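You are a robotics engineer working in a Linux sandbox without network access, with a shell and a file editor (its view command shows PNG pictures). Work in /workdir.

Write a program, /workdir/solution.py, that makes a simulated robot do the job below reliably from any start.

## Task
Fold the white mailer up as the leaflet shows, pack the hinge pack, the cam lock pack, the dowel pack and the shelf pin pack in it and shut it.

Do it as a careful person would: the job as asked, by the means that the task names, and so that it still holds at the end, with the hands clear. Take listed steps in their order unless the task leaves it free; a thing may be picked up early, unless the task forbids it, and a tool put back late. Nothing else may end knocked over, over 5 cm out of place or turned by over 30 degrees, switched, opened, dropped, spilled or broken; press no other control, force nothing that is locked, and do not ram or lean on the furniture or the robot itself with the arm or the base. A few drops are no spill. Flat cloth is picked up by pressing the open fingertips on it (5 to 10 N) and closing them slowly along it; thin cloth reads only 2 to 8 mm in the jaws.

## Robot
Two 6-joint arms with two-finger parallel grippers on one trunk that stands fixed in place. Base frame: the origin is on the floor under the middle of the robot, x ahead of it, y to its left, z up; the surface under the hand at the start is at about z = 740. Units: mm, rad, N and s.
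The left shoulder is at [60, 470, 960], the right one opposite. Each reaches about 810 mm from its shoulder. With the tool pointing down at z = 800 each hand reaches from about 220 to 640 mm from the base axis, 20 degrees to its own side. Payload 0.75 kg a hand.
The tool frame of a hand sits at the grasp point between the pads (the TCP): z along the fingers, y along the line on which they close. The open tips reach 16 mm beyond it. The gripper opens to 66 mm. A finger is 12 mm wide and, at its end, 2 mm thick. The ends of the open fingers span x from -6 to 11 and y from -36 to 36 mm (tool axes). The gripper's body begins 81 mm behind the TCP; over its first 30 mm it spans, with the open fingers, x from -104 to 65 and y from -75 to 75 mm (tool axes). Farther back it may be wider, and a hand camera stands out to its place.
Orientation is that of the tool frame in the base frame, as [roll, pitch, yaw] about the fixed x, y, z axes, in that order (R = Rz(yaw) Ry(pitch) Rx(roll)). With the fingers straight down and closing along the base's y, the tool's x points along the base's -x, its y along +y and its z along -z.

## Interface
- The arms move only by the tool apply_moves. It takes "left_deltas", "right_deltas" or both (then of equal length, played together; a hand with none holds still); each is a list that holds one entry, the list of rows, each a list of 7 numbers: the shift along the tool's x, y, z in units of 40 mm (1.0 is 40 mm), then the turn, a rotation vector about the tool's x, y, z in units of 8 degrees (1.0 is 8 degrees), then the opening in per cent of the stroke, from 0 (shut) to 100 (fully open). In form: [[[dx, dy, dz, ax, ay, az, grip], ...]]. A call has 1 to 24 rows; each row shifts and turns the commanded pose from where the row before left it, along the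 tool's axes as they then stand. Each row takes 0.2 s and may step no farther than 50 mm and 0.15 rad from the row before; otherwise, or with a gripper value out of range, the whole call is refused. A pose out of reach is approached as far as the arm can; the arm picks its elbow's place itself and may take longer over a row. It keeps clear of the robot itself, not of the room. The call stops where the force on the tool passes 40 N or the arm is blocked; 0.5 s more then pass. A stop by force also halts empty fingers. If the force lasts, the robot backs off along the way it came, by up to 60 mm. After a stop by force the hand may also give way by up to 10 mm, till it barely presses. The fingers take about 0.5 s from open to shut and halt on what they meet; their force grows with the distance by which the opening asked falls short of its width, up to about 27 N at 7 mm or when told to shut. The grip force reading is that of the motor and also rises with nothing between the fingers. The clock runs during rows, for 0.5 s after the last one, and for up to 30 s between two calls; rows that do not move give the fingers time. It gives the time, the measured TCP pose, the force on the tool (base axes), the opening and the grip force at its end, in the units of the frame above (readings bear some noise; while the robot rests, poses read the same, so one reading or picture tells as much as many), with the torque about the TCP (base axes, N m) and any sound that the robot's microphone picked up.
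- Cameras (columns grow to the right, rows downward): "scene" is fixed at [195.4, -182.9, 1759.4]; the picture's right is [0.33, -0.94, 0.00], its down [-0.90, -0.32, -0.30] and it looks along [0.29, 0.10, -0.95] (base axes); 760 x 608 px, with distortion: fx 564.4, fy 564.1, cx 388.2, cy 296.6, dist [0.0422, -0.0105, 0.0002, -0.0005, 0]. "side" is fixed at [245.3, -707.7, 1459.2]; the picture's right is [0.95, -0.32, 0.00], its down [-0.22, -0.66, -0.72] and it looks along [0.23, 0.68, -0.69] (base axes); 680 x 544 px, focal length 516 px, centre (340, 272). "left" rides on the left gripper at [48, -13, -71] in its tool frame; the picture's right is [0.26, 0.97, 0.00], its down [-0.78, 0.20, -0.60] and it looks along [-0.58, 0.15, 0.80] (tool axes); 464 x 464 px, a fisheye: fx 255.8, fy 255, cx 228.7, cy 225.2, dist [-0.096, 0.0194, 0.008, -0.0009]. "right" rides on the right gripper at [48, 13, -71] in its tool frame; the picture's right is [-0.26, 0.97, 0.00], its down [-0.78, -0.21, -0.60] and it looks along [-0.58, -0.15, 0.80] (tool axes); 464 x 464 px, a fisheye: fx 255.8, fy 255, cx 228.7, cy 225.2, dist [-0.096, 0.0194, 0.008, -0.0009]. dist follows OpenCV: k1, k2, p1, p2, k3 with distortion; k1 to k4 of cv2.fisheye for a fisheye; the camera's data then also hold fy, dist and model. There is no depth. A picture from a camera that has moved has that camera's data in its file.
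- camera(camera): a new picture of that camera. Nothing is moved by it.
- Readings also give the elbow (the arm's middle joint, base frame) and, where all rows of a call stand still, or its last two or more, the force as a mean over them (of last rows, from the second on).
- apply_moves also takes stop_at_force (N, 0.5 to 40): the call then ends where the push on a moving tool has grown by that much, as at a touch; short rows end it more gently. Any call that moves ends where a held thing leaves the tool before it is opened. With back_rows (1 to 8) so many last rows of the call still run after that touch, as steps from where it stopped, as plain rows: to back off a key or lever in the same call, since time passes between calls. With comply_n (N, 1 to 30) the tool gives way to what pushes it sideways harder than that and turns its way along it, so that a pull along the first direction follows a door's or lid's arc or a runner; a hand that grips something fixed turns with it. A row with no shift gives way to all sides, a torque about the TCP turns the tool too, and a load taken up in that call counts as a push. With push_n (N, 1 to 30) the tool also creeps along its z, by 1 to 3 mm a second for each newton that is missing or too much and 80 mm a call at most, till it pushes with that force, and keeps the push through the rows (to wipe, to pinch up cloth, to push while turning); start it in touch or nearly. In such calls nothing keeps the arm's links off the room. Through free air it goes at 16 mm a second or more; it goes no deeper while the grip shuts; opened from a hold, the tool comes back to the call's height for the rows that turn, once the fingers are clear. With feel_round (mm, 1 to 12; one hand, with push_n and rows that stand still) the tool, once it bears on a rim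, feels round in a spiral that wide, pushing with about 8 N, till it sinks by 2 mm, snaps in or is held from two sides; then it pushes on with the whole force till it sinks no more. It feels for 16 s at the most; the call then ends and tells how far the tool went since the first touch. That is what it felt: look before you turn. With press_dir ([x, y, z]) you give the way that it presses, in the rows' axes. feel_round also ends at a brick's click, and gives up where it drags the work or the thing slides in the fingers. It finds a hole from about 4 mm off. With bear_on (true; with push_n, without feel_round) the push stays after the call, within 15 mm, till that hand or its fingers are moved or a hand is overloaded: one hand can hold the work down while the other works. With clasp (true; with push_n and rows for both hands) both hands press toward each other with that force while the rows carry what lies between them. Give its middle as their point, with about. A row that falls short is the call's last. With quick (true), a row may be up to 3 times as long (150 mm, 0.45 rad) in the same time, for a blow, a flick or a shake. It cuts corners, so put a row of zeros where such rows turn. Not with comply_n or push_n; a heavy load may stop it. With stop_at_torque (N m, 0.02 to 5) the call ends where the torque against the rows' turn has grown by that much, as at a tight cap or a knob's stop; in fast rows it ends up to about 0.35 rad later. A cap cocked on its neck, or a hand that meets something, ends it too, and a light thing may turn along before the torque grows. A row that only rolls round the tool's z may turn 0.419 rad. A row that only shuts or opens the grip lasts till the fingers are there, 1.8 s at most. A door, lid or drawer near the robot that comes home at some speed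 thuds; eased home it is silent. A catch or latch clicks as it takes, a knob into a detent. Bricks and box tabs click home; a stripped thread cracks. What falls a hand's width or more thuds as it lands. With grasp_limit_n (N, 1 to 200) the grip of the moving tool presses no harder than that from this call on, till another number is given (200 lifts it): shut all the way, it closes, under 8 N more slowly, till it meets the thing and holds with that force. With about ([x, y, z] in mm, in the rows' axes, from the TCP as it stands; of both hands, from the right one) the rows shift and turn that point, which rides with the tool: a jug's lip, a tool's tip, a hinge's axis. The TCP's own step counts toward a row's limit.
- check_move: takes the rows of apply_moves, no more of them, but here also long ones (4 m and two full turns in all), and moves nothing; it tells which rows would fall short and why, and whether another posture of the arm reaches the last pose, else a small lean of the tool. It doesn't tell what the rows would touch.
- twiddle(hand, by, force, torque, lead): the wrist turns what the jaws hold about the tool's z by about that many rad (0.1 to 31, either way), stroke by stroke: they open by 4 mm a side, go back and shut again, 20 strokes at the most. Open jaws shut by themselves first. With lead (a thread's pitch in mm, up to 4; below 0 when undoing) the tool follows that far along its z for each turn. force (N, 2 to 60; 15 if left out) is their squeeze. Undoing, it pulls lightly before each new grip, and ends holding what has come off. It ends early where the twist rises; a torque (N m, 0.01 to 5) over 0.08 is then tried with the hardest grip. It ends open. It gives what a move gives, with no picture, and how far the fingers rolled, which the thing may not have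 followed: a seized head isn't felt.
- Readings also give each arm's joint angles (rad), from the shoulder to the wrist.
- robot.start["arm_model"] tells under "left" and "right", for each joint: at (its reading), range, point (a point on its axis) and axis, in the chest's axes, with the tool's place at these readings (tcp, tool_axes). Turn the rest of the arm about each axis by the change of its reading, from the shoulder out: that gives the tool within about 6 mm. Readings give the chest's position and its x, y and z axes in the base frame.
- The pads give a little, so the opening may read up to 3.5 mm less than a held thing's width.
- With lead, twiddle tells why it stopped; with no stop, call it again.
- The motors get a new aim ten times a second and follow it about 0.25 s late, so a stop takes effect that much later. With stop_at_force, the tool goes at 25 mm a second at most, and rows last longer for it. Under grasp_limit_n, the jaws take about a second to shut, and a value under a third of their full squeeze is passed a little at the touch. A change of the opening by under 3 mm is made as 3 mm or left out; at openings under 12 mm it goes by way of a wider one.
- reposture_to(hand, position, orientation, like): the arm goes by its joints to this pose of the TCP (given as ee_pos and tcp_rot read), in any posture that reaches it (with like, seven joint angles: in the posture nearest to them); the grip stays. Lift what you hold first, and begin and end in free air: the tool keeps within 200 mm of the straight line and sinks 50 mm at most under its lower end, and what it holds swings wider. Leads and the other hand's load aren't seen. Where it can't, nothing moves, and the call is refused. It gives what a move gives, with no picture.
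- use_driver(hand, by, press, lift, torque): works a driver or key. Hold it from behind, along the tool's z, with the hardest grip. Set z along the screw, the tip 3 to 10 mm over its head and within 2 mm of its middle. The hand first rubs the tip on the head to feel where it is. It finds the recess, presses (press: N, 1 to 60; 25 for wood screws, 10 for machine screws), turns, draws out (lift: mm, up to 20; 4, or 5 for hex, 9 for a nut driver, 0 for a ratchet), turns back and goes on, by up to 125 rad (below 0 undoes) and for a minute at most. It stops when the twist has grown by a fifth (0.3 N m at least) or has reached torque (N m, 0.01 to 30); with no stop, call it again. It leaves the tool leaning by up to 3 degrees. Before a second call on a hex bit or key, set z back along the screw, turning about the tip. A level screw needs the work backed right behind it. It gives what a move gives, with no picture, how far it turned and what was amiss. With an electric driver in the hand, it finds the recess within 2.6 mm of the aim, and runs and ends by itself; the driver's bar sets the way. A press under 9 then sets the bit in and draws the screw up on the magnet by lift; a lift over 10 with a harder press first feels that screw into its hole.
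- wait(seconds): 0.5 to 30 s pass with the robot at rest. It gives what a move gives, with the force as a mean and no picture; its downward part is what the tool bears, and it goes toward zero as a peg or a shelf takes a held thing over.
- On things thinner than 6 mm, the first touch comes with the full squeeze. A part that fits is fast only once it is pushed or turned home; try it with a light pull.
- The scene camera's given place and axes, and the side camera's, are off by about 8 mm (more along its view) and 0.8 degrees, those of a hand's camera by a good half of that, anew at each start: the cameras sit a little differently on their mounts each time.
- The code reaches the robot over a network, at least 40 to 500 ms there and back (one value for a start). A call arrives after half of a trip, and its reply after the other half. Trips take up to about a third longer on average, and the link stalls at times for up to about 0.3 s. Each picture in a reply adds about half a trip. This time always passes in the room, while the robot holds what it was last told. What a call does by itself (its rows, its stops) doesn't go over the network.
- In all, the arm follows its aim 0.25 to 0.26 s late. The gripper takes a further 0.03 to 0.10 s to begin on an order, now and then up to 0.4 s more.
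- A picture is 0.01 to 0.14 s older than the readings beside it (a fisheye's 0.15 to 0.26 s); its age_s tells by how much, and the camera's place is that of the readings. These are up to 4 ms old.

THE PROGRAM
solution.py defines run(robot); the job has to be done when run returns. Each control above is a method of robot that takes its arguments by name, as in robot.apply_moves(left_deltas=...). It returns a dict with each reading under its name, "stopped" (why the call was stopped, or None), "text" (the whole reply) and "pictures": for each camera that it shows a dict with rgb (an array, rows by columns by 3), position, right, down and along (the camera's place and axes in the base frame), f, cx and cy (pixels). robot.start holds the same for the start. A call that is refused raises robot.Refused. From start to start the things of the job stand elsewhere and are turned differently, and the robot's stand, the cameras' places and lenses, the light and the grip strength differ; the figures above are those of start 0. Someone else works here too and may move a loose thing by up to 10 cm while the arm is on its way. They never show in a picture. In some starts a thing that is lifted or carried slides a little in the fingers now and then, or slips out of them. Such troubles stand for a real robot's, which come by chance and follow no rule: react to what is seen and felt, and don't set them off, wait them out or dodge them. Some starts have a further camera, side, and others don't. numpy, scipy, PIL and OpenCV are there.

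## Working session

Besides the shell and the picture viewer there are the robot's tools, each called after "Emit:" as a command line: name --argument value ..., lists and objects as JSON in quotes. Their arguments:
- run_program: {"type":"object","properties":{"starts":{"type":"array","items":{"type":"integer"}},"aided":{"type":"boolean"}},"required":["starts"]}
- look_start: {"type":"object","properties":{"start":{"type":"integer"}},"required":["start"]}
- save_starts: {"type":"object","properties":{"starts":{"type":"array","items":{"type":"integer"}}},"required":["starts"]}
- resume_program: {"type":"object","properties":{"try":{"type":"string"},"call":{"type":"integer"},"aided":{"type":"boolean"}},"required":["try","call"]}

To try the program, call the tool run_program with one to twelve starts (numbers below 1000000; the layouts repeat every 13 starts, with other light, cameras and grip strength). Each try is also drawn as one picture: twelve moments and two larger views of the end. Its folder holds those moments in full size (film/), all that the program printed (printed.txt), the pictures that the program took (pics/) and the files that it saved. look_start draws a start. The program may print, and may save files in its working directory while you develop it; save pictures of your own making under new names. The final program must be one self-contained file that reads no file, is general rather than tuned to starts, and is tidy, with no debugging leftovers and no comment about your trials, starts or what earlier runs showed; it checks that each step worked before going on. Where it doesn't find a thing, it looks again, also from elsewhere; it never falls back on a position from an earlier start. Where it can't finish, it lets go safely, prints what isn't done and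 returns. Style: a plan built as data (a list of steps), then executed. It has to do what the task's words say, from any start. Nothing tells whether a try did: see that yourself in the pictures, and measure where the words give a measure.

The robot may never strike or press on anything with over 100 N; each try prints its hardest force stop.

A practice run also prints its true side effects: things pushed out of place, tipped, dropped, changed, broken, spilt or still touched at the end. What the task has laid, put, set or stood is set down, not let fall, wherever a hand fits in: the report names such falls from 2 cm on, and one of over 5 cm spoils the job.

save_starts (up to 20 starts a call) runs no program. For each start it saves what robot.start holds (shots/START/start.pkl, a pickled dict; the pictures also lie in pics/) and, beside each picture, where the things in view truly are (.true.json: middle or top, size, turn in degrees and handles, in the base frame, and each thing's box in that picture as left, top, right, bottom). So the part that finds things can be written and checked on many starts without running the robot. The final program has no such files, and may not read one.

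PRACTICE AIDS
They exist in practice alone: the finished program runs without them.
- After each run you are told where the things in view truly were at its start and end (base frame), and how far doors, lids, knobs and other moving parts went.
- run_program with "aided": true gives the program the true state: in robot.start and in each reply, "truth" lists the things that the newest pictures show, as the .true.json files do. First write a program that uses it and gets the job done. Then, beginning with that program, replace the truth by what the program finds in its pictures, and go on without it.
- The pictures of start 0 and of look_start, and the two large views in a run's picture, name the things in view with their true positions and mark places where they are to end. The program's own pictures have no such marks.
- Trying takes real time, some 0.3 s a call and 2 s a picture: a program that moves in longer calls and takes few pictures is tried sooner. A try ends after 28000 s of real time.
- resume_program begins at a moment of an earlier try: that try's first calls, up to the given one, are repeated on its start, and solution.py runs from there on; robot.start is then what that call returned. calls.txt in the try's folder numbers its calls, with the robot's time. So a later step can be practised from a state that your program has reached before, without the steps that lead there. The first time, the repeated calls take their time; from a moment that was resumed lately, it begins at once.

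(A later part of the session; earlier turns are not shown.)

```bash
cd /workdir/dev; cat steps.py
```

```text
# ---------------------------------------------------------------- moving the mailer
def slide_blank(job, goal):
    """Drags the flat blank along the table under the fingers of both hands."""
    start, ways = job.mailer, {}
    count = int(max(np.hypot(goal.x - start.x, goal.y - start.y), 150 * abs(goal.yaw - start.yaw)) / 8) + 1
    poses = [Mailer(*pose) for pose in np.linspace((start.x, start.y, start.yaw), (goal.x, goal.y, goal.yaw), count + 1)]
    for hand in HANDS:
        R = aimed((0.1, 0.25 * SIDE[hand], -1), (-1, 0, 0))
        points = np.array([pose.at((125 * SIDE[hand], 48, CARD / 2 + 1)) for pose in poses])
        drag = np.gradient(points, axis=0)
        drag *= 1.6 / np.linalg.norm(drag, axis=1, keepdims=True)
        path = [Way(p, R, 0.0, 20.0, pull - 3 * UP) for p, pull in zip(points, drag)]
        ways[hand] = [lifted(path[0], 100, 40), lifted(path[0], 10), lifted(path[0], 0, 5), path[0]._replace(push=-3 * UP),
                      *path, path[-1], path[-1]]
    job.go('over the blank', **{hand: path[:2] for hand, path in ways.items()})
    job.go('slide', **{hand: path[2:] for hand, path in ways.items()})
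    job.mailer = Mailer(goal.x, goal.y, goal.yaw, start.folds)
    job.go('off the blank', **{hand: [lifted(path[-1], 0), lifted(path[-1], 10, 10), lifted(path[-1], 100)] for hand, path in ways.items()})


def front_grip(side, x, grip=0.0, wall=86.0, pivot=56.6, tilt=0.0, rise=0.0, pace=10.0, force=0.0):
    """The jaws round the upright front wall, with the mailer tilted up about a line across it."""
    turn, line = rx(-np.radians(tilt)), pivot * BACK
    point = on_panel('front', {'front': wall}, x, -56.6 - 36, 0.0)[0] + rise * UP
    way = side.way(line + turn @ (point - line), turn @ leaning(90 - wall, -BACK), -OUT, grip, None, pace)
    return way._replace(push=-force * UP)


def under_flap(side, x):
    """The way to the front wall beneath the overhanging tuck flap."""
    return [side.way((x, y, z), leaning(lean, -BACK), -heading(turn), 32.0, pace=pace)
            for y, z, lean, turn, pace in ((-80, 80, 22, 12, 40), (-62, 76, 24, 12, 12), (-57, 48, 16, 7, 12))]


def pinch_front(job, hand, x, wall=86.0):
    side, locked = job.side(hand), job.fold('right inner') > 45
    around = front_grip(side, x, 32.0 if locked else 44.0, wall, pace=12)
    way_in = under_flap(side, x) if locked else [lifted(around, 70, 40)]
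    job.go('pinch the front wall', **{hand: job.toward(hand, way_in[0]) + way_in[1:] + [around]
                                      + [around._replace(grip=20.0)] * 2 + [around._replace(grip=0.0)] * 3})


def hold_front(job, hand, x=35.0):
    """Pinches the front wall and bears down on it."""
    pinch_front(job, hand, x, 92.0)
    job.go('bear down', **{hand: [front_grip(job.side(hand), x, wall=92.0, force=force) for force in (7, 14)]})


def off_front(job, hand):
    side, on, locked = job.side(hand), job.here(hand), job.fold('right inner') > 45
    off = on._replace(grip=32.0 if locked else 40.0)
    way_out = under_flap(side, (on.p - side.origin) @ side.axes[:, 0])[::-1] if locked else [lifted(off, 60, 20)]
    job.go('off the front wall', **{hand: [on, on._replace(grip=14.0), off, off] + way_out
                                    + (job.away(hand, way_out[-1]) if locked else [job.ready(hand)])})


def lift_front(job, hand, pivot, degrees, x=24.0):
    """Lifts the mailer by its pinched front wall, so that a finger can get under its flaps. Gives the way down again."""
    side = job.side(hand)
    arc = [front_grip(side, x, pivot=pivot, tilt=tilt, pace=12) for tilt in np.linspace(0, degrees, 4)[1:]]
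    job.go('lift the mailer', **{hand: arc})
    return arc[-2::-1] + [front_grip(side, x, rise=8), front_grip(side, x, pace=3)]


def shift_mailer(job, goal, hand='left'):
    pinch_front(job, hand, 24.0)
    job.mailer = Mailer(goal.x, goal.y, goal.yaw, job.mailer.folds)
    job.go('set the mailer down', **{hand: lift_front(job, hand, 56.6, 5)})
    off_front(job, hand)


def bring_mailer(job, goal):
    """Moves the mailer to where the hands can work on it, unless it lies there."""
    for _ in range(4):
        if job.mailer.lies_at(goal, 17, 7):
            return
        (slide_blank if job.fold('front') < 70 else shift_mailer)(job, goal)
        job.observe()
    raise Mishap('the mailer would not move to its place')


# ---------------------------------------------------------------- folding the tray
def catch_ear(job, hand, hover):
    """Bends a flat front ear up so that it keeps a gap beneath it: one finger presses on the wall beside it,
    the other closes on its cut edge, hovering just above the table, and the hand tilts about the first."""
    side = job.side(hand)

    def way(degrees, width=66.0, grip=66.0, push=0.0, pace=8.0):
        return side.way((85, -79, CARD), leaning(-degrees, OUT), -BACK, width, -OUT, pace, -UP, push)._replace(grip=grip)

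    for level in np.degrees((hover + np.array([0, 0.8, 1.6]) - CARD) / 66):
        job.go('over the ear', **{hand: [lifted(way(level), 60, 40), lifted(way(level), 8), way(level, pace=4),
                                         way(level, push=7), way(level, push=14)]})
        if job.body.reply[hand + '_torque'] @ np.cross(side.axes @ OUT, UP) <= 0:
            break
        job.go('off the table', **{hand: [way(level), lifted(way(level), 8)]})
    job.go('close on the ear', squeeze=6, **{hand: [way(level, 62, 52, 14)] + [way(level, 59, 52, 14)] * 4})
    width = job.body.opening(hand)
    job.go('tilt', sliding=True, **{hand: [way(8, width, 52, 14, 6), way(32, width - 1, 50, 14, 12)]})
    job.go('off the ear', squeeze=200, sliding=True, **{
        hand: [way(32, width, 58, 4), way(32), way(32), lifted(way(16), 25, 20), lifted(way(0), 60)]})


def raise_front(job, hand):
    """Slips a finger under an ear and on under the front wall, and lifts that."""
    ear, other = hand + ' front ear', OTHER[hand]
    for hover in (0.6, 0.0, 1.2):
        if job.fold(ear) < 8:
            catch_ear(job, hand, hover)
            job.observe({ear: 16})
    if job.fold(ear) < 8:
        raise Mishap('an ear could not be lifted off the table')
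    side = job.side(hand)

    def sweep(angle, pace, force):
        point, normal = on_panel('front', {'front': angle}, 76, -103.6)
        return side.spatula(point, 35, 10, pace, normal, force)

    job.hold(other, (104, -20), leaning(25, OUT), force=15)
    job.go('under the ear', **{hand: [side.spatula((x, -101.6, z), 35, 10, pace) for x, z, pace in (
        (175, 50, 35), (158, 9, 15), (150, 5, 6), (130, 4, 6), (76, 4, 7))]})
    job.hold(other, (-40, -32), leaning(30, (1, 0.5, 0)), above=25)
    job.go('lift the front wall', **{hand: [sweep(a, 8, 6) for a in (15, 30, 45, 60, 75, 88, 94, 94)]})
    job.go('ease off', **{hand: [sweep(75, 12, 3), sweep(55, 12, 0), sweep(40, 12, 0), backed(sweep(40, 12, 0), 90, 20), job.ready(hand)]})
    job.let_go(other)


def straighten_ear(job, hand):
    """One finger holds the front wall upright while the other bends its ear back."""
    side = job.side(hand)

    def fork(y, turn, pace=8):
        return side.way((66, y, 39), UP, np.cross(heading(turn), UP), 66.0, -heading(turn), pace)

    job.go('astride the ear', **{hand: [lifted(fork(-108, 42), 60, 40), fork(-108, 42, 12)]})
    job.go('twist', **{hand: [fork(-85, 36), fork(-68, 16), fork(-67, -4, 12)]})
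    job.dwell(4)
    job.go('untwist', **{hand: [fork(-68, 16, 16), fork(-85, 30, 12), fork(-104, 36, 12), lifted(fork(-104, 36), 50)]})


def set_front(job, hand):
    """Bends the front wall so far over that it springs back to upright."""
    side, wrist, upto = job.side(hand), leaning(25, OUT), 140 + 3 * job.attempt

    def over(angle, force, pace=8):
        point, normal = on_panel('front', {'front': angle}, 28, -56.6 - 47)
        return side.way(point, wrist, -OUT, pace=pace, press=normal, force=force)

    job.hold(OTHER[hand], (35, 24), leaning(28, OUT), -OUT, 22)
    if job.fold(hand + ' front ear') > 3 and job.fold('front') < 65:
        straighten_ear(job, hand)
    before = side.way((28, -114, 34), wrist, -OUT, pace=12)
    job.go('before the front wall', **{hand: [lifted(before, 50), before]})
    job.go('push it over', **{hand: [side.way((28, -68, 42), wrist, -OUT, pace=8, press=BACK, force=5), over(105, 7), over(120, 7)]})
    job.go('push it over', **{hand: [over(130, 7), over(upto, 7)]})
    job.dwell(12)
    job.go('ease off', **{hand: [over(a, 0, 12) for a in (120, 100, 80)] + [backed(over(80, 0), 60), job.ready(hand)]})
    job.let_go(OTHER[hand])


def raise_back(job, hand):
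    """Lifts the back wall by the lid and bends it so far over that it springs back to upright."""
    side, other, first = job.side(hand), OTHER[hand], 45

    def sweep(angle, pace, force):
        point, normal = on_panel('lid', {'back': angle, 'lid': 4.0 * force}, 60, np.interp(angle, (60, 120), (236, 216)))
        return side.spatula(point, np.interp(angle, (5, 60, 100, 140), (33, 15, 15, 30)),
                            np.interp(angle, (10, 80, 140), (12, 25, 10)), pace, normal, force)

    if job.fold('back') < 22:
        pinch_front(job, other, 24.0)
        way_down = lift_front(job, other, 277, 22)
        job.go('under the lid', **{hand: [side.spatula((x, y, z), 33, 12, pace) for x, y, z, pace in (
            (140, 250, 70, 40), (105, 240, 6, 15), (62, 234, 4, 8))]})
        job.go('set the mailer down', **{other: way_down})
        off_front(job, other)
        job.hold(other, (0, -15), leaning(14, (1, -0.7, 0)), BACK, 26)
        for part in ((10, 20, 30), (45, 60), (75, 86)):
            job.go('lift the back wall', **{hand: [sweep(a, 16, 2.2) for a in part]})
        job.go('ease off', **{hand: [sweep(a, 25, 0) for a in (75, 60, 45, 36)]})
        job.let_go(other)
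    else:
        first = min(job.fold('back') - 12, 45)
        job.go('behind the lid', **{hand: [backed(sweep(first, 20, 0), 130, 40), sweep(first, 20, 0)]})
    job.hold(other, (178, 5), leaning(27, OUT), -OUT, 20, grip=60.0)
    job.go('push it over', **{hand: [sweep(a, 16, np.interp(a, (45, 90), (0, 2.4))) for a in (first, 45, 60, 75, 90, 105, 120, 133, 145)]})
    job.dwell(12)
    job.go('ease off', **{hand: [sweep(a, 25, 0) for a in (135, 120, 105, 90, 76)] + [backed(sweep(76, 20, 0), 110, 30), job.ready(hand)]})
    job.let_go(other)


def turn_ear(job, hand, wall):
    side, name, now = job.side(hand), 'right %s ear' % wall, job.fold('%s %s ear' % (hand, wall))
    end, turns = {'back': (1, (0, -10, -15, -15, -8, -8)), 'front': (-1, (-8, -8, -4, 0, 3, 3))}[wall]

    def behind(angle, force, pace=9):
        height, lean, turn, camera = (np.interp(angle, (-24, 10, 45, 75, 100, 132), values) for values in (
            (24, 24, 24, 24, 22, 15), (50, 50, 54, 54, 54, 54), turns, (225, 255, 255, 270, 270, 270)))
        point, normal = on_panel(name, {wall: 85, name: angle}, 95 + 40, end * (56.6 + height))
        return side.way(point, leaning(lean, heading(turn)), heading(camera), pace=pace, press=normal, force=force)

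    first = behind(min(now - 12, -26), 0, 20)
    job.go('turn an ear in', **{hand: job.toward(hand, backed(first, 70, 40)) + [first]
                                + [behind(a, 2.4) for a in (0, 25, 50, 75, 100, 116, 132 + 3 * job.attempt)]})
    job.dwell(6)
    job.go('ease off', **{hand: [behind(a, 0, 16) for a in (110, 85, 60)] + [backed(behind(60, 0), 70)]})


def turn_ears(job, hand):
    job.hold(OTHER[hand], (25, -8), leaning(13, (1, -0.8, 0)), BACK)
    for wall in ('back', 'front'):
        if job.fold('%s %s ear' % (hand, wall)) < 72:
            turn_ear(job, hand, wall)
    job.go('away', **{hand: [job.ready(hand)]})
    job.let_go(OTHER[hand])


def raise_side(job, hand):
    """Lifts a side flap off the table. The other hand is left holding the front wall upright."""
    side, other = job.side(hand), OTHER[hand]
    upright = [front_grip(job.side(other), 52.0, wall=91, force=force) for force in (0, 6, 12)]

    def sweep(angle, pace, force):
        point, normal = on_panel('right outer', {'right outer': angle}, 200, -30)
        return side.spatula(point, 33, 0, pace, normal, force)

    pinch_front(job, other, 52.0)
    if job.fold(hand + ' outer') > 36:
        job.go('bear down', **{other: upright})
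        return
    way_down = lift_front(job, other, 56.6, 10, 52.0)
    job.go('under the side flap', **{hand: [side.spatula((x, -38, z), 33, 0, pace) for x, z, pace in ((260, 70, 40), (240, 5, 15), (200, 3, 8))]})
    job.go('set the mailer down', **{other: way_down + upright})
    job.go('lift the side flap', **{hand: [sweep(a, 12, 3) for a in (15, 30, 45, 60, 75, 92)]})
    job.dwell(4)
    job.go('ease off', **{hand: [sweep(a, 20, 0) for a in (75, 60, 40)] + [backed(sweep(40, 20, 0), 40, 20), job.ready(hand)]})


def roll_over(job, hand):
    """The inner finger takes the side flap up and over the ears."""
    side = job.side(hand)

    def over(outer, apex, reach, lean, force, grip=50.0, stroke=0.0):
        top = min(0.75 * apex, 86)
        folds = {'right outer': outer, 'right top': top, 'right inner': apex - top}
        point, normal = on_panel('right inner', folds, 164.4 + reach, -8)
        way = side.way(point, leaning(lean, OUT) - 0.2 * BACK, BACK, grip, -OUT, 6, normal, force)
        return way._replace(push=way.push + side.axes @ Mailer(0, 0, 0, folds).along(OUT, 'right inner') * stroke)

    behind = over(26, 0, 40, 12, 0)._replace(pace=20)
    job.go('behind the side flap', **{hand: job.toward(hand, lifted(behind, 70)) + [behind]})
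    job.go('roll', **{hand: [over(48, 0, 36, 14, 0), over(70, 5, 32, 16, 1.5), over(90, 15, 28, 18, 4)]})
    job.go('roll', **{hand: [over(90, 40, 24, 18, 6), over(90, 65, 22, 18, 7, stroke=1), over(90, 90, 24, 16, 7, 46, 3)]})


def push_lid_back(job, hand):
    """Stands the back wall up, so that the side flap passes it."""
    side = job.side(hand)
    job.go('push the lid back', **{hand: [side.way((60, y, z), leaning(35, OUT), -BACK, pace=pace) for y, z, pace in (
        (110, 250, 30), (110, 200, 20), (75, 200, 10), (30, 200, 6))]})
    job.go('off the lid', **{hand: [side.way((60, 90, z), leaning(35, OUT), -BACK, pace=pace) for z, pace in ((200, 10), (260, 20))]
                             + [job.ready(hand)]})


def latch_side(job, hand):
    """The jaws squeeze the rolled wall shut and stroke it down till its tabs click home."""
    side, clicks = job.side(hand), job.body.clicks

    def astride(z, grip, width, force=0.0, lean=0.0):
        return side.way((100.5 - width / 2, -8, z), leaning(lean, OUT) - 0.2 * BACK, BACK, grip, pace=5)._replace(push=-force * UP)

    def squeeze(z):
        return [astride(z, 34, 34), astride(z, 26, 26), astride(z, 0, 20), astride(z, 0, 14)] + [astride(z, 0, 10)] * 4

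    def on_top(z, force=0.0, pace=5.0):
        return side.way((93.5, -8, z), leaning(14, -BACK), -OUT, pace=pace, press=-UP, force=force)

    job.go('down the inner wall', **{hand: [astride(46, 42, 42, 5, 8), astride(30, 42, 42, 4, 2), astride(18, 42, 42, 2)]
                                     + [astride(13, 42, 42)] * 2})
    job.go('squeeze', sliding=True, **{hand: squeeze(13)})
    if job.body.opening(hand) > 11.5:
        job.go('squeeze', sliding=True, **{hand: [astride(13, 34, 26)] * 2 + squeeze(7)})
    for top in (13, 34):
        if top > 13:
            job.go('up the wall', sliding=True, **{hand: [astride(top, 22, 16)] + [astride(top, 0, 10)] * 4})
        job.go('stroke', squeeze=7, sliding=True, **{
            hand: [astride(top, 0, 10)] * 2 + [astride(top - 2, 0, 10, 5), astride(8, 0, 10, 9)] + [astride(4, 0, 10, 9)] * 2})
        job.go('open', squeeze=200, sliding=True, **{hand: [astride(6, 22, 16)] * 3})
        if job.body.clicks > clicks:
            break
    else:
        job.go('off the wall', **{hand: [astride(7, 66, 60)] * 3 + [backed(astride(7, 66, 60), 100, 10)]})
        raise Mishap('the tabs did not click')
    job.go('off the wall', **{hand: [astride(7, 36, 22)] * 2 + [backed(astride(7, 36, 22), 80, 15)]})
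    job.go('press the wall home', **{hand: [on_top(100, pace=20), on_top(75, pace=20), on_top(63)]
                                     + [on_top(61.5, force) for force in (6, 12, 18, 22, 22)]})
    job.go('away', **{hand: [on_top(62), on_top(72), on_top(120, pace=30), job.ready(hand)]})


def roll_side(job, hand):
    other = OTHER[hand]
    raise_side(job, hand)
    roll_over(job, hand)
    off_front(job, other)
    if job.fold(other + ' inner') < 45:
        push_lid_back(job, other)
    latch_side(job, hand)
```

```bash
cd /workdir/dev; cat carry.py lid.py exp31.py exp32.py
```

```text
# ---------------------------------------------------------------- handling the packs
PACK_LEAN, PACK_BITE = 20.0, 7.0
HAND_CORNERS = np.array([(-104, 0, -96), (65, 0, -76), (30, 77, -97), (30, -77, -97), (-30, 77, -97), (-30, -77, -97)])
LOOKOUTS = ((330.0, 470.0, 985.0), (460.0, 330.0, 960.0), (300.0, 260.0, 985.0))


def hand_for(pack):
    return 'left' if pack.y > 0 else 'right'


def search_packs(job, names):
    """Looks for packs on the table, with the fixed cameras and then from ever new places with the hands."""
    body, found = job.body, {}

    def look(camera):
        view = body.look(camera)
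        for name in names:
            pack = find_pack(view, name)
            if pack and (name not in found or pack.score > found[name].score):
                found[name] = pack
        return all(name in found and found[name].score > 0.55 for name in names)

    job.go('park', **{hand: [parked(hand)] for hand in HANDS})
    if not any(look(camera) for camera in body.fixed):
        for x, y, z in LOOKOUTS:
            job.go('lookout', **{hand: [Way(np.array([x, -y * SIDE[hand], z]), ry(-0.4) @ DOWN, 66.0, 40.0)] * 2 for hand in HANDS})
            if any(look(hand) for hand in HANDS):
                break
        job.go('park', **{hand: [parked(hand)] for hand in HANDS})
    job.packs.update(found)
    for name in names:
        if name not in found:
            raise Unfinished('the %s was not found' % name)


def pack_grip(name, pack, heading, lean):
    """The open jaws round a pack, with the hand camera toward one of its ends and the wrist leaning to the other.
    At the longest stretch they take it by its near end."""
    ahead = rz(heading) @ OUT
    point = np.array([pack.x, pack.y, TABLE + pack.level + PACK_BITE]) + (18.0 if lean < -40 else 0.0) * ahead
    return Way(point, aimed(-leaning(lean, -ahead), ahead), min(PACKS[name][0][1] + 20, 66.0), 10.0)


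def ease_of(arm, way):
    """How much room (about rad) a grip and the way down to it leave to the joints' stops and the robot's platform."""
    corners = way.p + HAND_CORNERS @ way.R.T
    platform = np.min(np.maximum(corners[:, 0] - 181, corners[:, 2] - 839)) / 100
    return min(arm.room(way.p, way.R), arm.room(way.p + 70 * UP, way.R), platform, 0.3)


def choose_grip(arm, name, pack, leans):
    """The first lean at which the pack is within easy reach, and the better of its two headings."""
    for lean in leans:
        ease, heading = max((ease_of(arm, pack_grip(name, pack, heading, lean)), heading) for heading in (pack.yaw, pack.yaw + np.pi))
        if ease > 0.05:
            return heading, lean
    return None


def take_pack(job, name, leans):
    """Looks at a pack from just above, grips and lifts it. Gives the hand, its heading and its lean, or None if that failed."""
    body = job.body
    for _ in range(4):
        pack = job.packs[name]
        hand = hand_for(pack)
        choice = choose_grip(body.arms[hand], name, pack, leans)
        if choice is None:
            return None
        heading, lean = choice
        around = pack_grip(name, pack, heading, lean)
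        above = lifted(around, 55, 15)
        job.go('above', **{hand: job.travel(hand, above) + [above] * 2})
        seen = find_pack(body.look(hand), name)
        if seen is None or seen.score < 0.5:
            search_packs(job, [name])
            continue
        job.packs[name], turn = seen, (seen.yaw - heading + np.pi / 2) % np.pi - np.pi / 2
        if np.hypot(seen.x - pack.x, seen.y - pack.y) > 15 or abs(turn) > 0.25:
            continue
        around = pack_grip(name, seen, heading + turn, lean)
        shut = around._replace(grip=0.0)
        job.go('grip', **{hand: [lifted(around, 30, 10), around, around] + [shut] * 4 + [lifted(shut, 12, 6)]})
        if holds(job, hand, name):
            return hand, heading + turn, lean
        job.go('off', **{hand: [around, around, above]})
    return None


def holds(job, hand, name):
    return -5 < job.body.reply[hand + '_opening'] - PACKS[name][0][1] < 3


def set_down(job, hand, name, goal, way_there, way_back):
    """Carries the held pack to its place and lets it go there. Tells whether it was held all the way."""
    shut, free = goal._replace(grip=0.0), goal._replace(grip=PACKS[name][0][1] + 9)
    job.go('carry', **{hand: [way._replace(grip=0.0) for way in way_there] + [lifted(shut, 8, 10)]})
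    kept = holds(job, hand, name)
    if kept:
        job.go('down', **{hand: [lifted(shut, 0, 3), shut._replace(push=-3 * UP), shut._replace(push=-3 * UP)]})
        job.go('release', **{hand: [free] * 3 + [way._replace(grip=free.grip) for way in way_back]})
    return kept


def in_the_way(name, pack):
    """Whether a pack lies where the blank or the hands pass low over the table."""
    length, width, _ = PACKS[name][0]
    rim = np.array([(u * length / 2, v * width / 2, 0) for u in (-1, 0, 1) for v in (-1, 1)]) @ rz(pack.yaw).T
    x, y = pack.x + rim[:, 0], np.abs(pack.y + rim[:, 1])
    return bool(np.any((x < 635) & (y < 292) | (np.abs(x - 335) < 50) & (y < 378)))


def free_spot(job, hand, name, heading, lean):
    """The nearest place that is out of the way and where the pack is easy to take again."""
    pack, arm = job.packs[name], job.body.arms[hand]
    others = [other for key, other in job.packs.items() if key != name]
    spots = [Pack(x, -y * SIDE[hand], heading + turn) for x in range(280, 581, 20) for y in range(320, 481, 20)
             for turn in np.radians(np.arange(-90, 91, 30))]
    for spot in sorted(spots, key=lambda s: np.hypot(s.x - pack.x, s.y - pack.y) + 30 * abs(s.yaw - heading)):
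        if (not any(in_the_way(name, spot._replace(x=spot.x + dx, y=spot.y + 10 * SIDE[hand])) for dx in (-8, 8))
                and all(np.hypot(spot.x - other.x, spot.y - other.y) > 105 for other in others)
                and ease_of(arm, pack_grip(name, spot, spot.yaw, lean)) > 0.15
                and max(ease_of(arm, pack_grip(name, spot, spot.yaw + turn, PACK_LEAN)) for turn in (0, np.pi)) > 0.25):
            return spot
    raise Unfinished('there is no free place for the %s' % name)


def set_aside(job, name):
    """Moves a pack that is in the way or hard to reach to a better place on the table."""
    for _ in range(4):
        pack = job.packs[name]
        if not in_the_way(name, pack) and choose_grip(job.body.arms[hand_for(pack)], name, pack, [PACK_LEAN]):
            return
        taken = take_pack(job, name, [5, PACK_LEAN, -15, 35, -30, -45])
        if taken:
            hand, heading, lean = taken
            spot = free_spot(job, hand, name, heading, lean)
            goal = pack_grip(name, spot, spot.yaw, lean)
            if set_down(job, hand, name, goal, [lifted(job.here(hand), 20, 10), lifted(goal, 32, 20)], [lifted(goal, 55, 15)]):
                job.packs[name] = spot
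                continue
        search_packs(job, [name])
    raise Unfinished('the %s could not be set aside' % name)


def stow_pack(job, name, below=None):
    taken = take_pack(job, name, [PACK_LEAN])
    hand = taken[0]
    side, x, level = job.side(hand), 50 - PACKS[below or name][0][1] / 2, CARD + (PACKS[below][0][2] if below else 0)

    def way(x, y, z, pace):
        return side.way((x, y, z), leaning(PACK_LEAN, -BACK), BACK, pace=pace)

    into = [way(200, -22, 92, 15), way(x, -22, 92, 20), way(x, -8, 68, 10)]
    set_down(job, hand, name, way(x, 3, level + PACK_BITE, 10), [lifted(job.here(hand), 35, 12), way(230, -22, 54, 25)] + into, into[:0:-1])
    return hand
# ---------------------------------------------------------------- shutting
def under_flap(side, x):
    """The way to the front wall beneath the overhanging flap."""
    return [side.way((x, y, z), leaning(lean, -BACK), rz(np.radians(turn)) @ -OUT, 32.0, pace=pace)
            for y, z, lean, turn, pace in ((-80, 80, 22, TURN, 40), (-62, 76, 24, TURN, 12), (-57, 48, 16, TURN * 0.6, 12))]


def hold_front(job, hand, x=35.0):
    """Pinches the front wall and bears down on it."""
    side = job.side(hand)
    around, way_in = front_grip(side, grip=32.0, x=x, wall=92), under_flap(side, x)
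    shut = around._replace(grip=0.0)
    job.go('hold front', **{hand: job.toward(hand, way_in[0]) + way_in[1:] + [around] + [shut] * 3 + [shut._replace(push=-f * UP) for f in (7, 14)]})


def duck_out(job, hand, x=35.0):
    on, way_out = job.here(hand)._replace(grip=32.0), under_flap(job.side(hand), x)[::-1]
    job.go('duck out', **{hand: [on._replace(grip=14.0), on, on] + way_out + job.away(hand, way_out[-1])})


TURN = 12
def bend_flap(job, hand, upto=94):
    """Pinches the tuck flap by its corner and turns it over."""
    side = job.side(hand)

    def pinch(angle, grip=0.0, pace=10.0):
        folds = {**job.mailer.folds, 'flap': angle}
        along = Mailer(0, 0, 0, folds).along(BACK, 'flap')
        return side.way(on_panel('flap', folds, 54, 225.5 + 17, 0.0)[0], 0.47 * along + 0.88 * OUT, along, grip, pace=pace)

    job.go('flap in', **{hand: job.toward(hand, backed(pinch(0, 40), 100, 30)) + [pinch(0, 40, 15)] * 2 + [pinch(0)] * 3})
    for part in ((20, 40, 60), (80, upto)):
        job.go('flap', **{hand: [pinch(a, pace=20) for a in part]})
        look(job, 'side')
    job.dwell(4)
    job.go('flap ease', **{hand: [pinch(a, pace=30) for a in (75, 52)] + [pinch(52, 24)] * 3 + [backed(pinch(52, 24), 70, 15)]})
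    job.mailer = job.mailer.folded({'flap': 52})


def bend_wing(job, hand, upto=160):
    """Pushes a wing of the lid so far round that it springs back to square."""
    side = job.side(hand)

    def behind(angle, force, pace=9.0):
        lid = job.mailer.folds['lid'] + force * 3.6 * np.cos(np.radians(angle * 0.9))
        point, normal = on_panel('right wing', {**job.mailer.folds, 'lid': lid, 'right wing': angle}, 87.5 + 43, 115.3 + 66)
        heading = np.interp(angle, (0, 45, 90, 160), (20, 0, -10, -34))
        return side.way(point, leaning(70, rz(np.radians(heading)) @ OUT), -BACK, pace=pace, press=normal, force=force)

    job.go('wing in', **{hand: job.toward(hand, backed(behind(-26, 0), 70, 40)) + [behind(-26, 0, 20)]})
    for part in ((0, 25, 50), (75, 100, 120), (140, upto)):
        job.go('wing', **{hand: [behind(a, 3.0) for a in part]})
    job.dwell(6)
    look(job, 'side')
    job.go('wing back', **{hand: [behind(a, 0, 14) for a in (140, 115, 90, 70)] + [backed(behind(70, 0), 70)]})
    job.mailer = job.mailer.folded({hand + ' wing': 90})


def pin_side(job, hand, force=26.0):
    job.hold(hand, (94, 10), leaning(48, OUT), force=force, level=62.0)


def tuck_lid(job, hand, x=-28.0):
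    """The jaws go over the lid's front crease: one finger steers the tuck flap in while the other brings the lid down."""
    side = job.side(hand)

    def jaws(point, finger, lean, grip, push):
        wrist = leaning(lean, -BACK) + 0.3 * OUT
        way = side.way(point, wrist, np.cross(wrist, leaning(90 + lean, -BACK)), grip, finger, 7.0)
        return way._replace(push=side.axes @ (0.0, *push))

    def on_flap(lid, flap, push=(0.0, 0.0)):
        lean = lid - np.degrees(np.arccos((29 * np.sin(np.radians(flap)) + 2) / 42))
        return jaws(on_panel('flap', {'back': 90, 'lid': lid, 'flap': flap}, x, 225.5 + 29)[0], -BACK, max(lean, 0), 42.0, push)

    def on_lid(lid, lean, grip, force):
        point, normal = on_panel('lid', {'back': 90, 'lid': lid}, x, 225.5 - 40)
        return jaws(point, BACK, lean, grip, force * normal[1:])

    pin_side(job, OTHER[hand])
    first = on_flap(job.mailer.folds['lid'], job.mailer.folds['flap'])
    over = lifted(first, 22, 30)
    job.go('over', **{hand: job.toward(hand, over._replace(p=over.p + side.axes @ (190, -20, 0))) + [over, lifted(first, 6, 10)]})
    job.follow('tuck', hand, [on_flap(*pose) for pose in (
        (10, 68), (18, 77, (0, -1)), (27, 86, (0, -2)), (36, 95, (0, -2)), (44, 104, (2, -3)), (50, 112, (3, -3)), (55, 117, (3, -3)),
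        (60, 118, (3, -3)), (65, 116, (3, -3)), (69, 112, (2, -3)))] + [on_lid(70, 20, 54, 5), on_lid(71, 16, 66, 6), on_lid(76, 10, 66, 7), on_lid(82, 6, 66, 8)])
    look(job, hand)
    on = job.here(hand)
    job.go('off', **{hand: [lifted(on, 6, 4), lifted(on, 75, 12)]})
    look(job, hand)
    job.go('away', **{hand: [job.ready(hand)]})
    job.let_go(OTHER[hand])
    job.mailer = job.mailer.folded({'lid': 78, 'flap': 97})


def press_lid(job, hand):
    side = job.side(hand)

    def on_lid(lid, force):
        point = on_panel('lid', {'back': 90, 'lid': lid}, 20, 225.5 - 16)[0]
        return side.way(point, leaning(12, OUT), -BACK, pace=6, press=-UP, force=force)

    lid = job.mailer.folds['lid']
    job.go('over', **{hand: job.toward(hand, lifted(on_lid(lid, 0), 40)) + [lifted(on_lid(lid, 0), 6, 12)]})
    job.follow('press', hand, [on_lid(angle, force) for angle, force in ((82, 2), (87, 3), (90, 4), (90.5, 4))])
    job.dwell(8)
    job.go('off', **{hand: [lifted(job.here(hand), 4, 4), lifted(job.here(hand), 60, 20)]})
    look(job, hand)
    job.go('away', **{hand: [job.ready(hand)]})
    job.mailer = job.mailer.folded({'lid': 90, 'flap': 90})
def run(robot):
    spy,st=begin(robot); b=st['body']; job=Job(b,st['M']); FINE[0]=1
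    try:
        job.mailer=job.mailer.folded({'lid':5,'flap':60})
        tuck_lid(job,'right'); look(job,'scene'); true_pose(job); press_lid(job,'right')
        job.dwell(30); job.dwell(30); look(job,'right'); print(tr(spy))
        overview(job,'shut'); ckpt(spy,'shut',body=b,M=job.mailer)
    finally: finish(spy)
def run(robot):
    spy,st=begin(robot); b=st['body']
    if 'M' not in st: st['M']=calibrate(b)
    job=Job(b,st['M']); job.packs=st.get('packs',{})
    def packs():
        search_packs(job,list(PACKS))
        for n in PACKS: set_aside(job,n)
    def stow(n,below=None):
        h=stow_pack(job,n,below); look(job,h); job.go('away',**{h:job.away(h,job.here(h))})
    def lwing(): hold_front(job,'right'); bend_wing(job,'left',156); job.go('away',left=[job.ready('left')]); off_front(job,'right')
    def flap(): hold_front(job,'left'); bend_flap(job,'right'); bend_wing(job,'right',156); job.go('away',right=[job.ready('right')]); duck_out(job,'left')
    def side(h): raise_side(job,h); roll_side(job,h,h=='left')
    plan=[('cal',lambda:0),('aside',packs),('slid',lambda:slide_blank(job,Mailer(350,0,np.radians(-104)))),('front',lambda:raise_front(job)),('setfront',lambda:set_front(job)),
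          ('back',lambda:raise_back(job)),('sq',lambda:shift_mailer(job,'left',(370,0,np.radians(-90)))),('lears',lambda:turn_ears(job,'left')),('ears',lambda:turn_ears(job,'right')),
          ('lroll',lambda:side('left')),('tray',lambda:side('right')),('p1',lambda:stow('hinge pack')),('p2',lambda:stow('dowel pack')),('p3',lambda:stow('cam lock pack','hinge pack')),('p4',lambda:stow('shelf pin pack','dowel pack')),
          ('lwing',lwing),('wings',flap),('tuck',lambda:tuck_lid(job,'right')),('shut',lambda:press_lid(job,'right'))]
    names=[n for n,_ in plan]
    try:
        for n,f in plan[names.index(AFTER)+1 if AFTER else 0:]:
            f(); survey(job,n,n in('cal','aside'))
    except (Unfinished,Mishap) as e: print('UNFINISHED',e)
    finally: finish(spy)
```

```bash
cd /workdir/dev; cat devrt.py build.py base.py dry.py pr.py show.py view.py
```

```text
# development runtime (not part of the final program)
import pickle, base64, time, zlib
np.set_printoptions(suppress=True,precision=1,linewidth=200)
LOG=[]; say=print
def print(*a): LOG.append(' '.join(map(str,a)))
class Spy:
    def __init__(s,robot,n=0): s.r=robot; s.n=n; s.start=robot.start; s.Refused=robot.Refused; s.pics=[]; s.truth={}; s.body=None; s.tag=''
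    def __getattr__(s,k):
        f=getattr(s.r,k)
        def g(**a):
            r=f(**a); s.n+=1
            if r.get('truth') is not None: s.truth={t['name'].replace('white mailer ',''):t for t in r['truth']}
            if k=='camera' and s.body is not None:
                c=a['camera']; b=s.body
                s.pics.append(dict(n=s.n,tag=s.tag,cam=c,pic=r['pictures'][c],truth=s.truth,pose=b.arms[c].camera(b.arms[c].reading) if c in HANDS else b.fixed[c],
                    tips={h:tuple(b.arms[h].tip()) for h in HANDS},open={h:b.reply[h+'_opening'] for h in HANDS}))
            elif k!='camera' and k!='check_move':
                import re
                extra=[l for l in r['text'].splitlines() if not re.match(r"^(time|(left|right)_(ee_pos|tcp_rot|ft_force|mean force|torque|opening|grip_force|joint angles|elbow)|(left|right) joints allow a turn about the tool's z of|chest position|chest axes|stops so far): [-0-9.,\[\] e]*$",l)]
                extra=[l for l in extra if not l.startswith('stops so far')]
                if extra: print('   [%d]'%s.n,extra)
            return r
        return g
def ckpt(spy,name,**st):
    b=st['body']; r,rep=b.robot,b.reply; b.robot=None; b.reply={k:v for k,v in rep.items() if k not in('pictures','truth')}
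    enc={k:v for k,v in st.items()}
    pickle.dump(dict(n=spy.n,state=flat(enc)),open('ck_%s.pkl'%name,'wb')); b.robot,b.reply=r,rep
    print('CKPT',name,spy.n)
def flat(o):
    if isinstance(o,Way): return ('@Way',[flat(v) for v in o])
    if isinstance(o,Pack): return ('@Pack',list(o))
    if isinstance(o,dict): return {k:flat(v) for k,v in o.items()}
    if isinstance(o,list): return [flat(v) for v in o]
    if type(o).__name__ in('Body','Arm','Mailer','Job','Pack'): return ('@'+type(o).__name__,flat(o.__dict__))
    return o
def unflat(o):
    if isinstance(o,tuple) and len(o)==2 and isinstance(o[0],str) and o[0][0]=='@':
        C=globals()[o[0][1:]]
        if C in (Way,Pack): return C(*[unflat(v) for v in o[1]])
        x=C.__new__(C); x.__dict__.update(unflat(o[1])); return x
    if isinstance(o,dict): return {k:unflat(v) for k,v in o.items()}
    if isinstance(o,list): return [unflat(v) for v in o]
    return o
def begin(robot):
    if RESUME:
        c=pickle.loads(zlib.decompress(base64.b64decode(RESUME))); spy=Spy(robot,c['n']); st=unflat(c['state']); st['body'].robot=spy
    else:
        spy=Spy(robot); st=dict(body=Body(spy))
    spy.body=st["body"]; SPY[0]=spy; return spy,st
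def finish(spy): pickle.dump(spy.pics,open('pics.pkl','wb')); open('log.txt','w').write('\n'.join(LOG)); say(LOG[-1][:200])
def tr(spy,*names):
    T=spy.truth; m=T.get('white mailer')
    return (('M%s %s t%s '%(m['centre'],m['yaw'],m['tilt'])) if m else '')+' '.join(('%s=%.1f' if FINE[0] else '%s=%.0f')%(''.join(w[0] for w in k.split()) if k not in('lid',) else k,t['now']) for k,t in sorted(T.items()) if 'now' in t and (abs(t['now'])>0.6))
def rep(spy,b,M,tag,hands=HANDS):
    p,R=M.frame(); s=''
    for h in hands:
        a=b.arms[h]; t=a.tip().p
        s+=' | %s %s e%s F%s o%.0f'%(h[0],R.T@(t-p)+[0,0,CARD/2],R.T@(t-a.tip(a.aim).p),R.T@np.array(b.reply[h+'_ft_force']),b.reply[h+'_opening'])
    print('%d %s%s  %s'%(spy.n,tag,s,tr(spy)))
def snap(spy,b,tag,*cams):
    spy.tag=tag
    return [b.look(c) for c in cams if c in HANDS or c in b.fixed]
SPY=[None]; FINE=[0]
def trace(job,tag,hands): rep(SPY[0],job.body,job.mailer,tag,hands)
def look(job,*cams): return snap(SPY[0],job.body,'',*cams)
def true_pose(job):
    m=SPY[0].truth.get('white mailer')
    if m:
        M=job.mailer; T=Mailer(m['centre'][0],m['centre'][1],np.radians(m['yaw']),M.folds)
        if np.hypot(T.x-M.x,T.y-M.y)>1.2 or abs(T.yaw-M.yaw)>0.012: job.mailer=T
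def overview(job,tag):
    job.body.move(**{h:[parked(h)] for h in HANDS}); snap(SPY[0],job.body,tag,'side','scene'); true_pose(job); print(tag,tr(SPY[0]))
    job.body.move(**{h:[job.ready(h)] for h in HANDS})
def fold_of(job,name):
    if name not in SPY[0].truth: look(job,name.split()[0])
    return SPY[0].truth[name]['now']
NAMES={'front wall':'front','back wall':'back','lid':'lid','tuck flap':'flap',**{h+a:h+b for h in HANDS for a,b in ((' front ear',' front ear'),(' back ear',' back ear'),(' outer wall',' outer'),(' wall top',' top'),(' inner wall',' inner'),(' lid wing',' wing'))}}
def survey(job,tag,parkd=False):
    b=job.body; spy=SPY[0]
    b.move(**{h:[(parked(h) if parkd else job.ready(h))._replace(grip=66.0)]*3 for h in HANDS}); T={}
    for c in ('side','left','right','scene'):
        if c in HANDS and parkd: continue
        snap(spy,b,'@'+tag,c); T.update(spy.truth)
    spy.truth=T; true_pose(job); print('@',tag,tr(spy))
    job.mailer=job.mailer.folded({k:T[n]['now'] for n,k in NAMES.items() if n in T and k in ('lid','flap')})
    ckpt(spy,tag,body=b,M=job.mailer,packs=job.packs)
import sys,pickle,base64,zlib,glob
# usage: build.py exp.py [run ckpt]
D='/workdir/dev/'
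mods=['kin','cam','mailer','vision','motion','calib']+[m for m in('track','packs','steps','carry','lid') if glob.glob(D+m+'.py')]+['devrt']
res=None
if len(sys.argv)>2:
    f=glob.glob(f'/workdir/runs/{sys.argv[2]}*/ck_{sys.argv[3]}.pkl'); assert len(f)==1,f
    raw=open(f[0],'rb').read(); res=base64.b64encode(zlib.compress(raw)).decode(); print('resume',f[0].split('/')[-2],'call',pickle.loads(raw)['n'])
src=''.join(open(D+m+'.py').read()+'\n' for m in mods)+f'RESUME={res!r}\nAFTER={(sys.argv[3] if res else None)!r}\n'+open(D+sys.argv[1]).read()
compile(src,'s','exec'); open('/workdir/solution.py','w').write(src)
import sys,pickle,glob,json,os
sys.path.insert(0,'/workdir/dev')
for f in ('kin','cam','view','mailer','vision','motion','calib'):
    if os.path.exists(f'/workdir/dev/{f}.py'): exec(open(f'/workdir/dev/{f}.py').read())
np.set_printoptions(suppress=True,precision=2,linewidth=170)
exec(open('/workdir/dev/base.py').read())
for f in ('track','packs','steps','carry','lid'):
    if os.path.exists(f'/workdir/dev/{f}.py'): exec(open(f'/workdir/dev/{f}.py').read())
def _box(x,y,z,n=4): return np.stack(np.meshgrid(np.linspace(*x,n),np.linspace(*y,n+1),np.linspace(*z,3)),-1).reshape(-1,3)
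BODY=np.vstack([_box((-30,30),(-77,77),(-105,-81),5),_box((-104,-55),(-23,23),(-130,-82)),_box((30,65),(-28,28),(-100,-60)),_box((-30,30),(-30,30),(-200,-105))])
def fingers(g):
    out=[]
    for z in np.linspace(16,-81,14):
        x0=np.interp(-z,(-16,53,81),(-2.3,-26,-28)); x1=np.interp(-z,(-16,39,52,81),(8,20,27,28)); y0=np.interp(-z,(-16,0,55),(0,0,7)); y1=np.interp(-z,(-16,39,81),(2,25,35))
        out+=[(x,s*(g/2+y),z) for x in (x0,(x0+x1)/2,x1) for y in (y0,y1) for s in (1,-1)]
    return np.array(out)
def hand_points(arm,q,g):
    p,R=arm.tool(q); P,_,_,_=chain(arm.hand,q)
    return p+fingers(g)@R.T,p+BODY@R.T,np.linspace(P[3],P[2],8)
def panel_gap(M,pts):
    best=(1e9,"")
    for n,(par,_,_,c) in PANELS.items():
        if M.frame(n)[1][2,2]>0.999 and abs(M.frame(n)[0][2]-741.4)<0.5: continue
        p,R=M.frame(n); l=(pts-p)@R; poly=np.array(c,np.float32); near=np.abs(l[:,2])<40
        for u in l[near]:
            d=np.hypot(max(0,-cv2.pointPolygonTest(poly,(float(u[0]),float(u[1])),True)),u[2])
            if d<best[0]: best=(d,n)
    return best
class DryBody(Body):
    def __init__(s):
        S=pickle.load(open('/workdir/shots/4/start.pkl','rb')); s.arms={h:Arm(h,S) for h in HANDS}; s.log=[]; s.reply=S; s.fixed={}; s.heard=''
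        for h,a in s.arms.items(): a.aim=a.reading=a.joints(*parked(h)[:2]); a.command=fk(h,a.aim)
    def play(s,tracks,**k):
        n=max(map(len,tracks.values()))
        for i in range(n):
            step=0
            for h,t in tracks.items():
                a=s.arms[h]; q,g,pu=t[min(i,len(t)-1)]; step=max(step,np.abs(q-a.aim).max()); a.aim=a.reading=q; a.grip=g; a.push=pu
            s.log.append(({h:(a.aim,a.grip) for h,a in s.arms.items()},step))
        return True
    def settle(s,*a,**k): pass
ROWS=[0]
_track=Arm.track
def track(self,ways):
    for w in ways:
        if self.room(w.p,w.R)<0: print('   UNREACHABLE',self.hand,w.p.round(),self.joints(w.p,w.R))
    return _track(self,ways)
Arm.track=track
def trace(job,tag,hands):
    b=job.body; room=tab=plat=hh=1e9; mg=(1e9,''); fg=(1e9,''); st=0; jr=0
    for state,step in b.log:
        pts={h:hand_points(b.arms[h],*state[h]) for h in HANDS}; st=max(st,step)
        for h in hands:
            q=state[h][0]; m=np.minimum(q-Q_LOW,Q_HIGH-q); m[4]=min(m[4],q[4])
            if m.min()<room: room,jr=m.min(),m.argmin()
            F,B,A=pts[h]; tab=min(tab,B[:,2].min()-740,A[:,2].min()-785); al=np.vstack([F,B])
            plat=min(plat,np.max([al[:,0]-180,al[:,2]-840],0).min(),np.max([A[:,0]-180,A[:,2]-840],0).min()-45)
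            mg=min(mg,panel_gap(job.mailer,B)); fg=min(fg,panel_gap(job.mailer,F))
        L,R=(np.vstack(pts[h][:2]) for h in HANDS); hh=min(hh,np.linalg.norm(L[:,None]-R[None],axis=2).min())
    ROWS[0]+=len(b.log)
    print('%-12s %s rows %3d room %.2f(j%d) step %.2f table %3.0f plat %3.0f hands %3.0f body %s fingers %s'%(tag,'+'.join(h[0] for h in hands),len(b.log),room,jr,st,tab,plat,hh,
          '%.0f %s'%mg if mg[0]<30 else '-','%.0f %s'%fg if fg[0]<12 else '-')); b.log=[]
def look(*a): pass
def gaps(M,pts,names):
    out={}
    for n in names:
        best=99; p,R=M.frame(n); l=(pts-p)@R; poly=np.array(PANELS[n][3],float); a=poly; e=np.roll(poly,-1,0)-poly
        u=l[:,None,:2]-a; t=np.clip((u*e).sum(2)/(e*e).sum(1),0,1); d=np.linalg.norm(u-t[...,None]*e,axis=2).min(1)
        cr=e[:,0]*u[...,1]-e[:,1]*u[...,0]
        y0=a[:,1]; y1=y0+e[:,1]; ins=(((y0>l[:,1:2])!=(y1>l[:,1:2]))&(l[:,0:1]<a[:,0]+(l[:,1:2]-y0)*e[:,0]/np.where(e[:,1]==0,1e-9,e[:,1]))).sum(1)%2==1
        out[n]=np.hypot(np.where(ins,0,d),l[:,2]).min()-1.4
    return out
def judge(arm,way,M,names,skip=12):
    q=arm.joints(way.p,way.R); F,B,A=hand_points(arm,q,way.grip); F=F[(F-way.p)@way.R[:,2]<-skip]
    f,b=gaps(M,F,names),gaps(M,B,names); kf,kb=min(f,key=f.get),min(b,key=b.get)
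    return dict(room=arm.room(way.p,way.R),q=q,tab=min(B[:,2].min(),F[:,2].min()+8)-740,f=f[kf],kf=kf,b=b[kb],kb=kb)
def js(j): return 'room %.2f q%s tab %.0f fing %.0f %s body %.0f %s'%(j['room'],j['q'][3:].round(1),j['tab'],j['f'],j['kf'],j['b'],j['kb'])
from scipy.optimize import minimize
def dense(g,s,skip):
    out=[]
    for z in np.arange(16-skip,-81,-3.):
        x0=np.interp(-z,(-16,53,81),(-2.3,-26,-28)); x1=np.interp(-z,(-16,39,52,81),(8,20,27,28)); y0=np.interp(-z,(-16,0,55),(0,0,7)); y1=np.interp(-z,(-16,39,81),(2,25,35))
        out+=[(x,s*(g/2+y),z) for x in np.linspace(x0,x1,5) for y in (y0,y1)]
    return np.array(out)
B2=np.vstack([_box((-30,30),(-77,77),(-105,-81),14),_box((-104,-55),(-23,23),(-130,-82),6),_box((30,65),(-28,28),(-100,-60),6),_box((-30,30),(-30,30),(-200,-105))])
def clear(arm,w,M,names=None,skip=12):
    names=names or [n for n in PANELS if M.frame(n)[1][2,2]<0.999 or abs(M.frame(n)[0][2]-741.4)>0.5]
    p=w.p-w.R@TIP; F=p+np.vstack([dense(w.grip,1,skip),dense(w.grip,-1,skip)])@w.R.T; B=p+B2@w.R.T; q=arm.joints(w.p,w.R); A=hand_points(arm,q,0)[2]
    f,b=gaps(M,F,names),gaps(M,B,names); kf,kb=min(f,key=f.get),min(b,key=b.get); al=np.vstack([F,B])
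    return dict(fing=f[kf],body=b[kb],tab=min(B[:,2].min()-743,A[:,2].min()-785),room=40*arm.room(w.p,w.R),
                plat=min(np.max([al[:,0]-180,al[:,2]-840],0).min(),np.max([A[:,0]-180,A[:,2]-840],0).min()-45)),kf+'/'+kb+' q%s'%q.round(1)
def tune(arm,cases,x,steps,want=None,keep=0.005,extra=None,skip=12):
    """cases: list of (label, mailer, x -> way)"""
    want={**dict(fing=8,body=18,tab=16,room=14,plat=18),**(want or {})}; x=np.array(x,float)
    for label,M,fn in cases:
        x0=x.copy()
        def cost(x):
            d=clear(arm,fn(x),M,skip=skip)[0]; return sum(max(0,want[k]-v)**2 for k,v in d.items())+keep*np.sum(((x-x0)*6/np.array(steps))**2)+(extra(x) if extra else 0)
        x=minimize(cost,x,method='Nelder-Mead',options=dict(maxfev=160,initial_simplex=np.vstack([x,x+np.diag(steps)]))).x
        d,s=clear(arm,fn(x),M,skip=skip); print(label,x.round(),{k:round(v) for k,v in d.items()},s)
def ckpt(*a,**k): pass
SPY=[0]
def fold_of(*a): return 14
# usage: pr.py run [first last] : compact print of a run's output ; no range: only the summary lines
import sys,glob,re
L=[l for l in open(glob.glob(f'/workdir/runs/{sys.argv[1]}*/log.txt')[0]).read().splitlines() if l.strip() not in('.','')]
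on=False
for l in L:
    m=re.match(r'(\d+) ',l)
    if len(sys.argv)>2:
        if m: on=int(sys.argv[2])<=int(m.group(1))<=int(sys.argv[3])
        if on: print(re.sub(r'\[ +','[',re.sub(r'  +',' ',l)).replace('.0,',',').replace('.0]',']')[:230])
    elif not m: print(l.replace('.0,',',').replace('.0]',']')[:190],end=' ' if l.startswith('@') else '\n')
# usage: show.py run [first last] [w] -> tmp/s.png ; fixed cameras are cropped round the mailer
import sys,glob,pickle
exec(open('/workdir/dev/base.py').read())
P=pickle.load(open(glob.glob(f'/workdir/runs/{sys.argv[1]}*/pics.pkl')[0],'rb'))
a=int(sys.argv[2]) if len(sys.argv)>2 else 0; b=int(sys.argv[3]) if len(sys.argv)>3 else 10**6
P=[p for p in P if a<=p['n']<=b]; w=int(sys.argv[4]) if len(sys.argv)>4 else 400
def crop(p):
    im=p['pic']['rgb']
    if p['cam'] in HANDS: return im
    u,v=View(p['pic']).project(np.array([370,0,800.])); h=130
    return cv2.getRectSubPix(im,(2*h,2*h),(float(u),float(v)))
sheet([crop(p) for p in P],min(len(P),max(1,1600//w)),'/workdir/tmp/s.png',w,['%d %s %s'%(p['n'],p['tag'],p['cam']) for p in P]); print(len(P))
import cv2, numpy as np, pickle, sys
def sheet(ims,cols,path,w=None,labels=None):
    out=[]
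    for i,im in enumerate(ims):
        im=np.ascontiguousarray(im[...,::-1])
        if w: im=cv2.resize(im,(w,int(im.shape[0]*w/im.shape[1])),interpolation=cv2.INTER_AREA if w<im.shape[1] else cv2.INTER_CUBIC)
        cv2.putText(im,str(labels[i] if labels else i),(5,18),0,0.55,(0,255,255),2); out.append(im)
    H=max(o.shape[0] for o in out); W=max(o.shape[1] for o in out)
    out=[cv2.copyMakeBorder(o,0,H-o.shape[0],0,W-o.shape[1],0) for o in out]
    while len(out)%cols: out.append(np.zeros_like(out[0]))
    cv2.imwrite(path,np.vstack([np.hstack(out[i:i+cols]) for i in range(0,len(out),cols)]))
```

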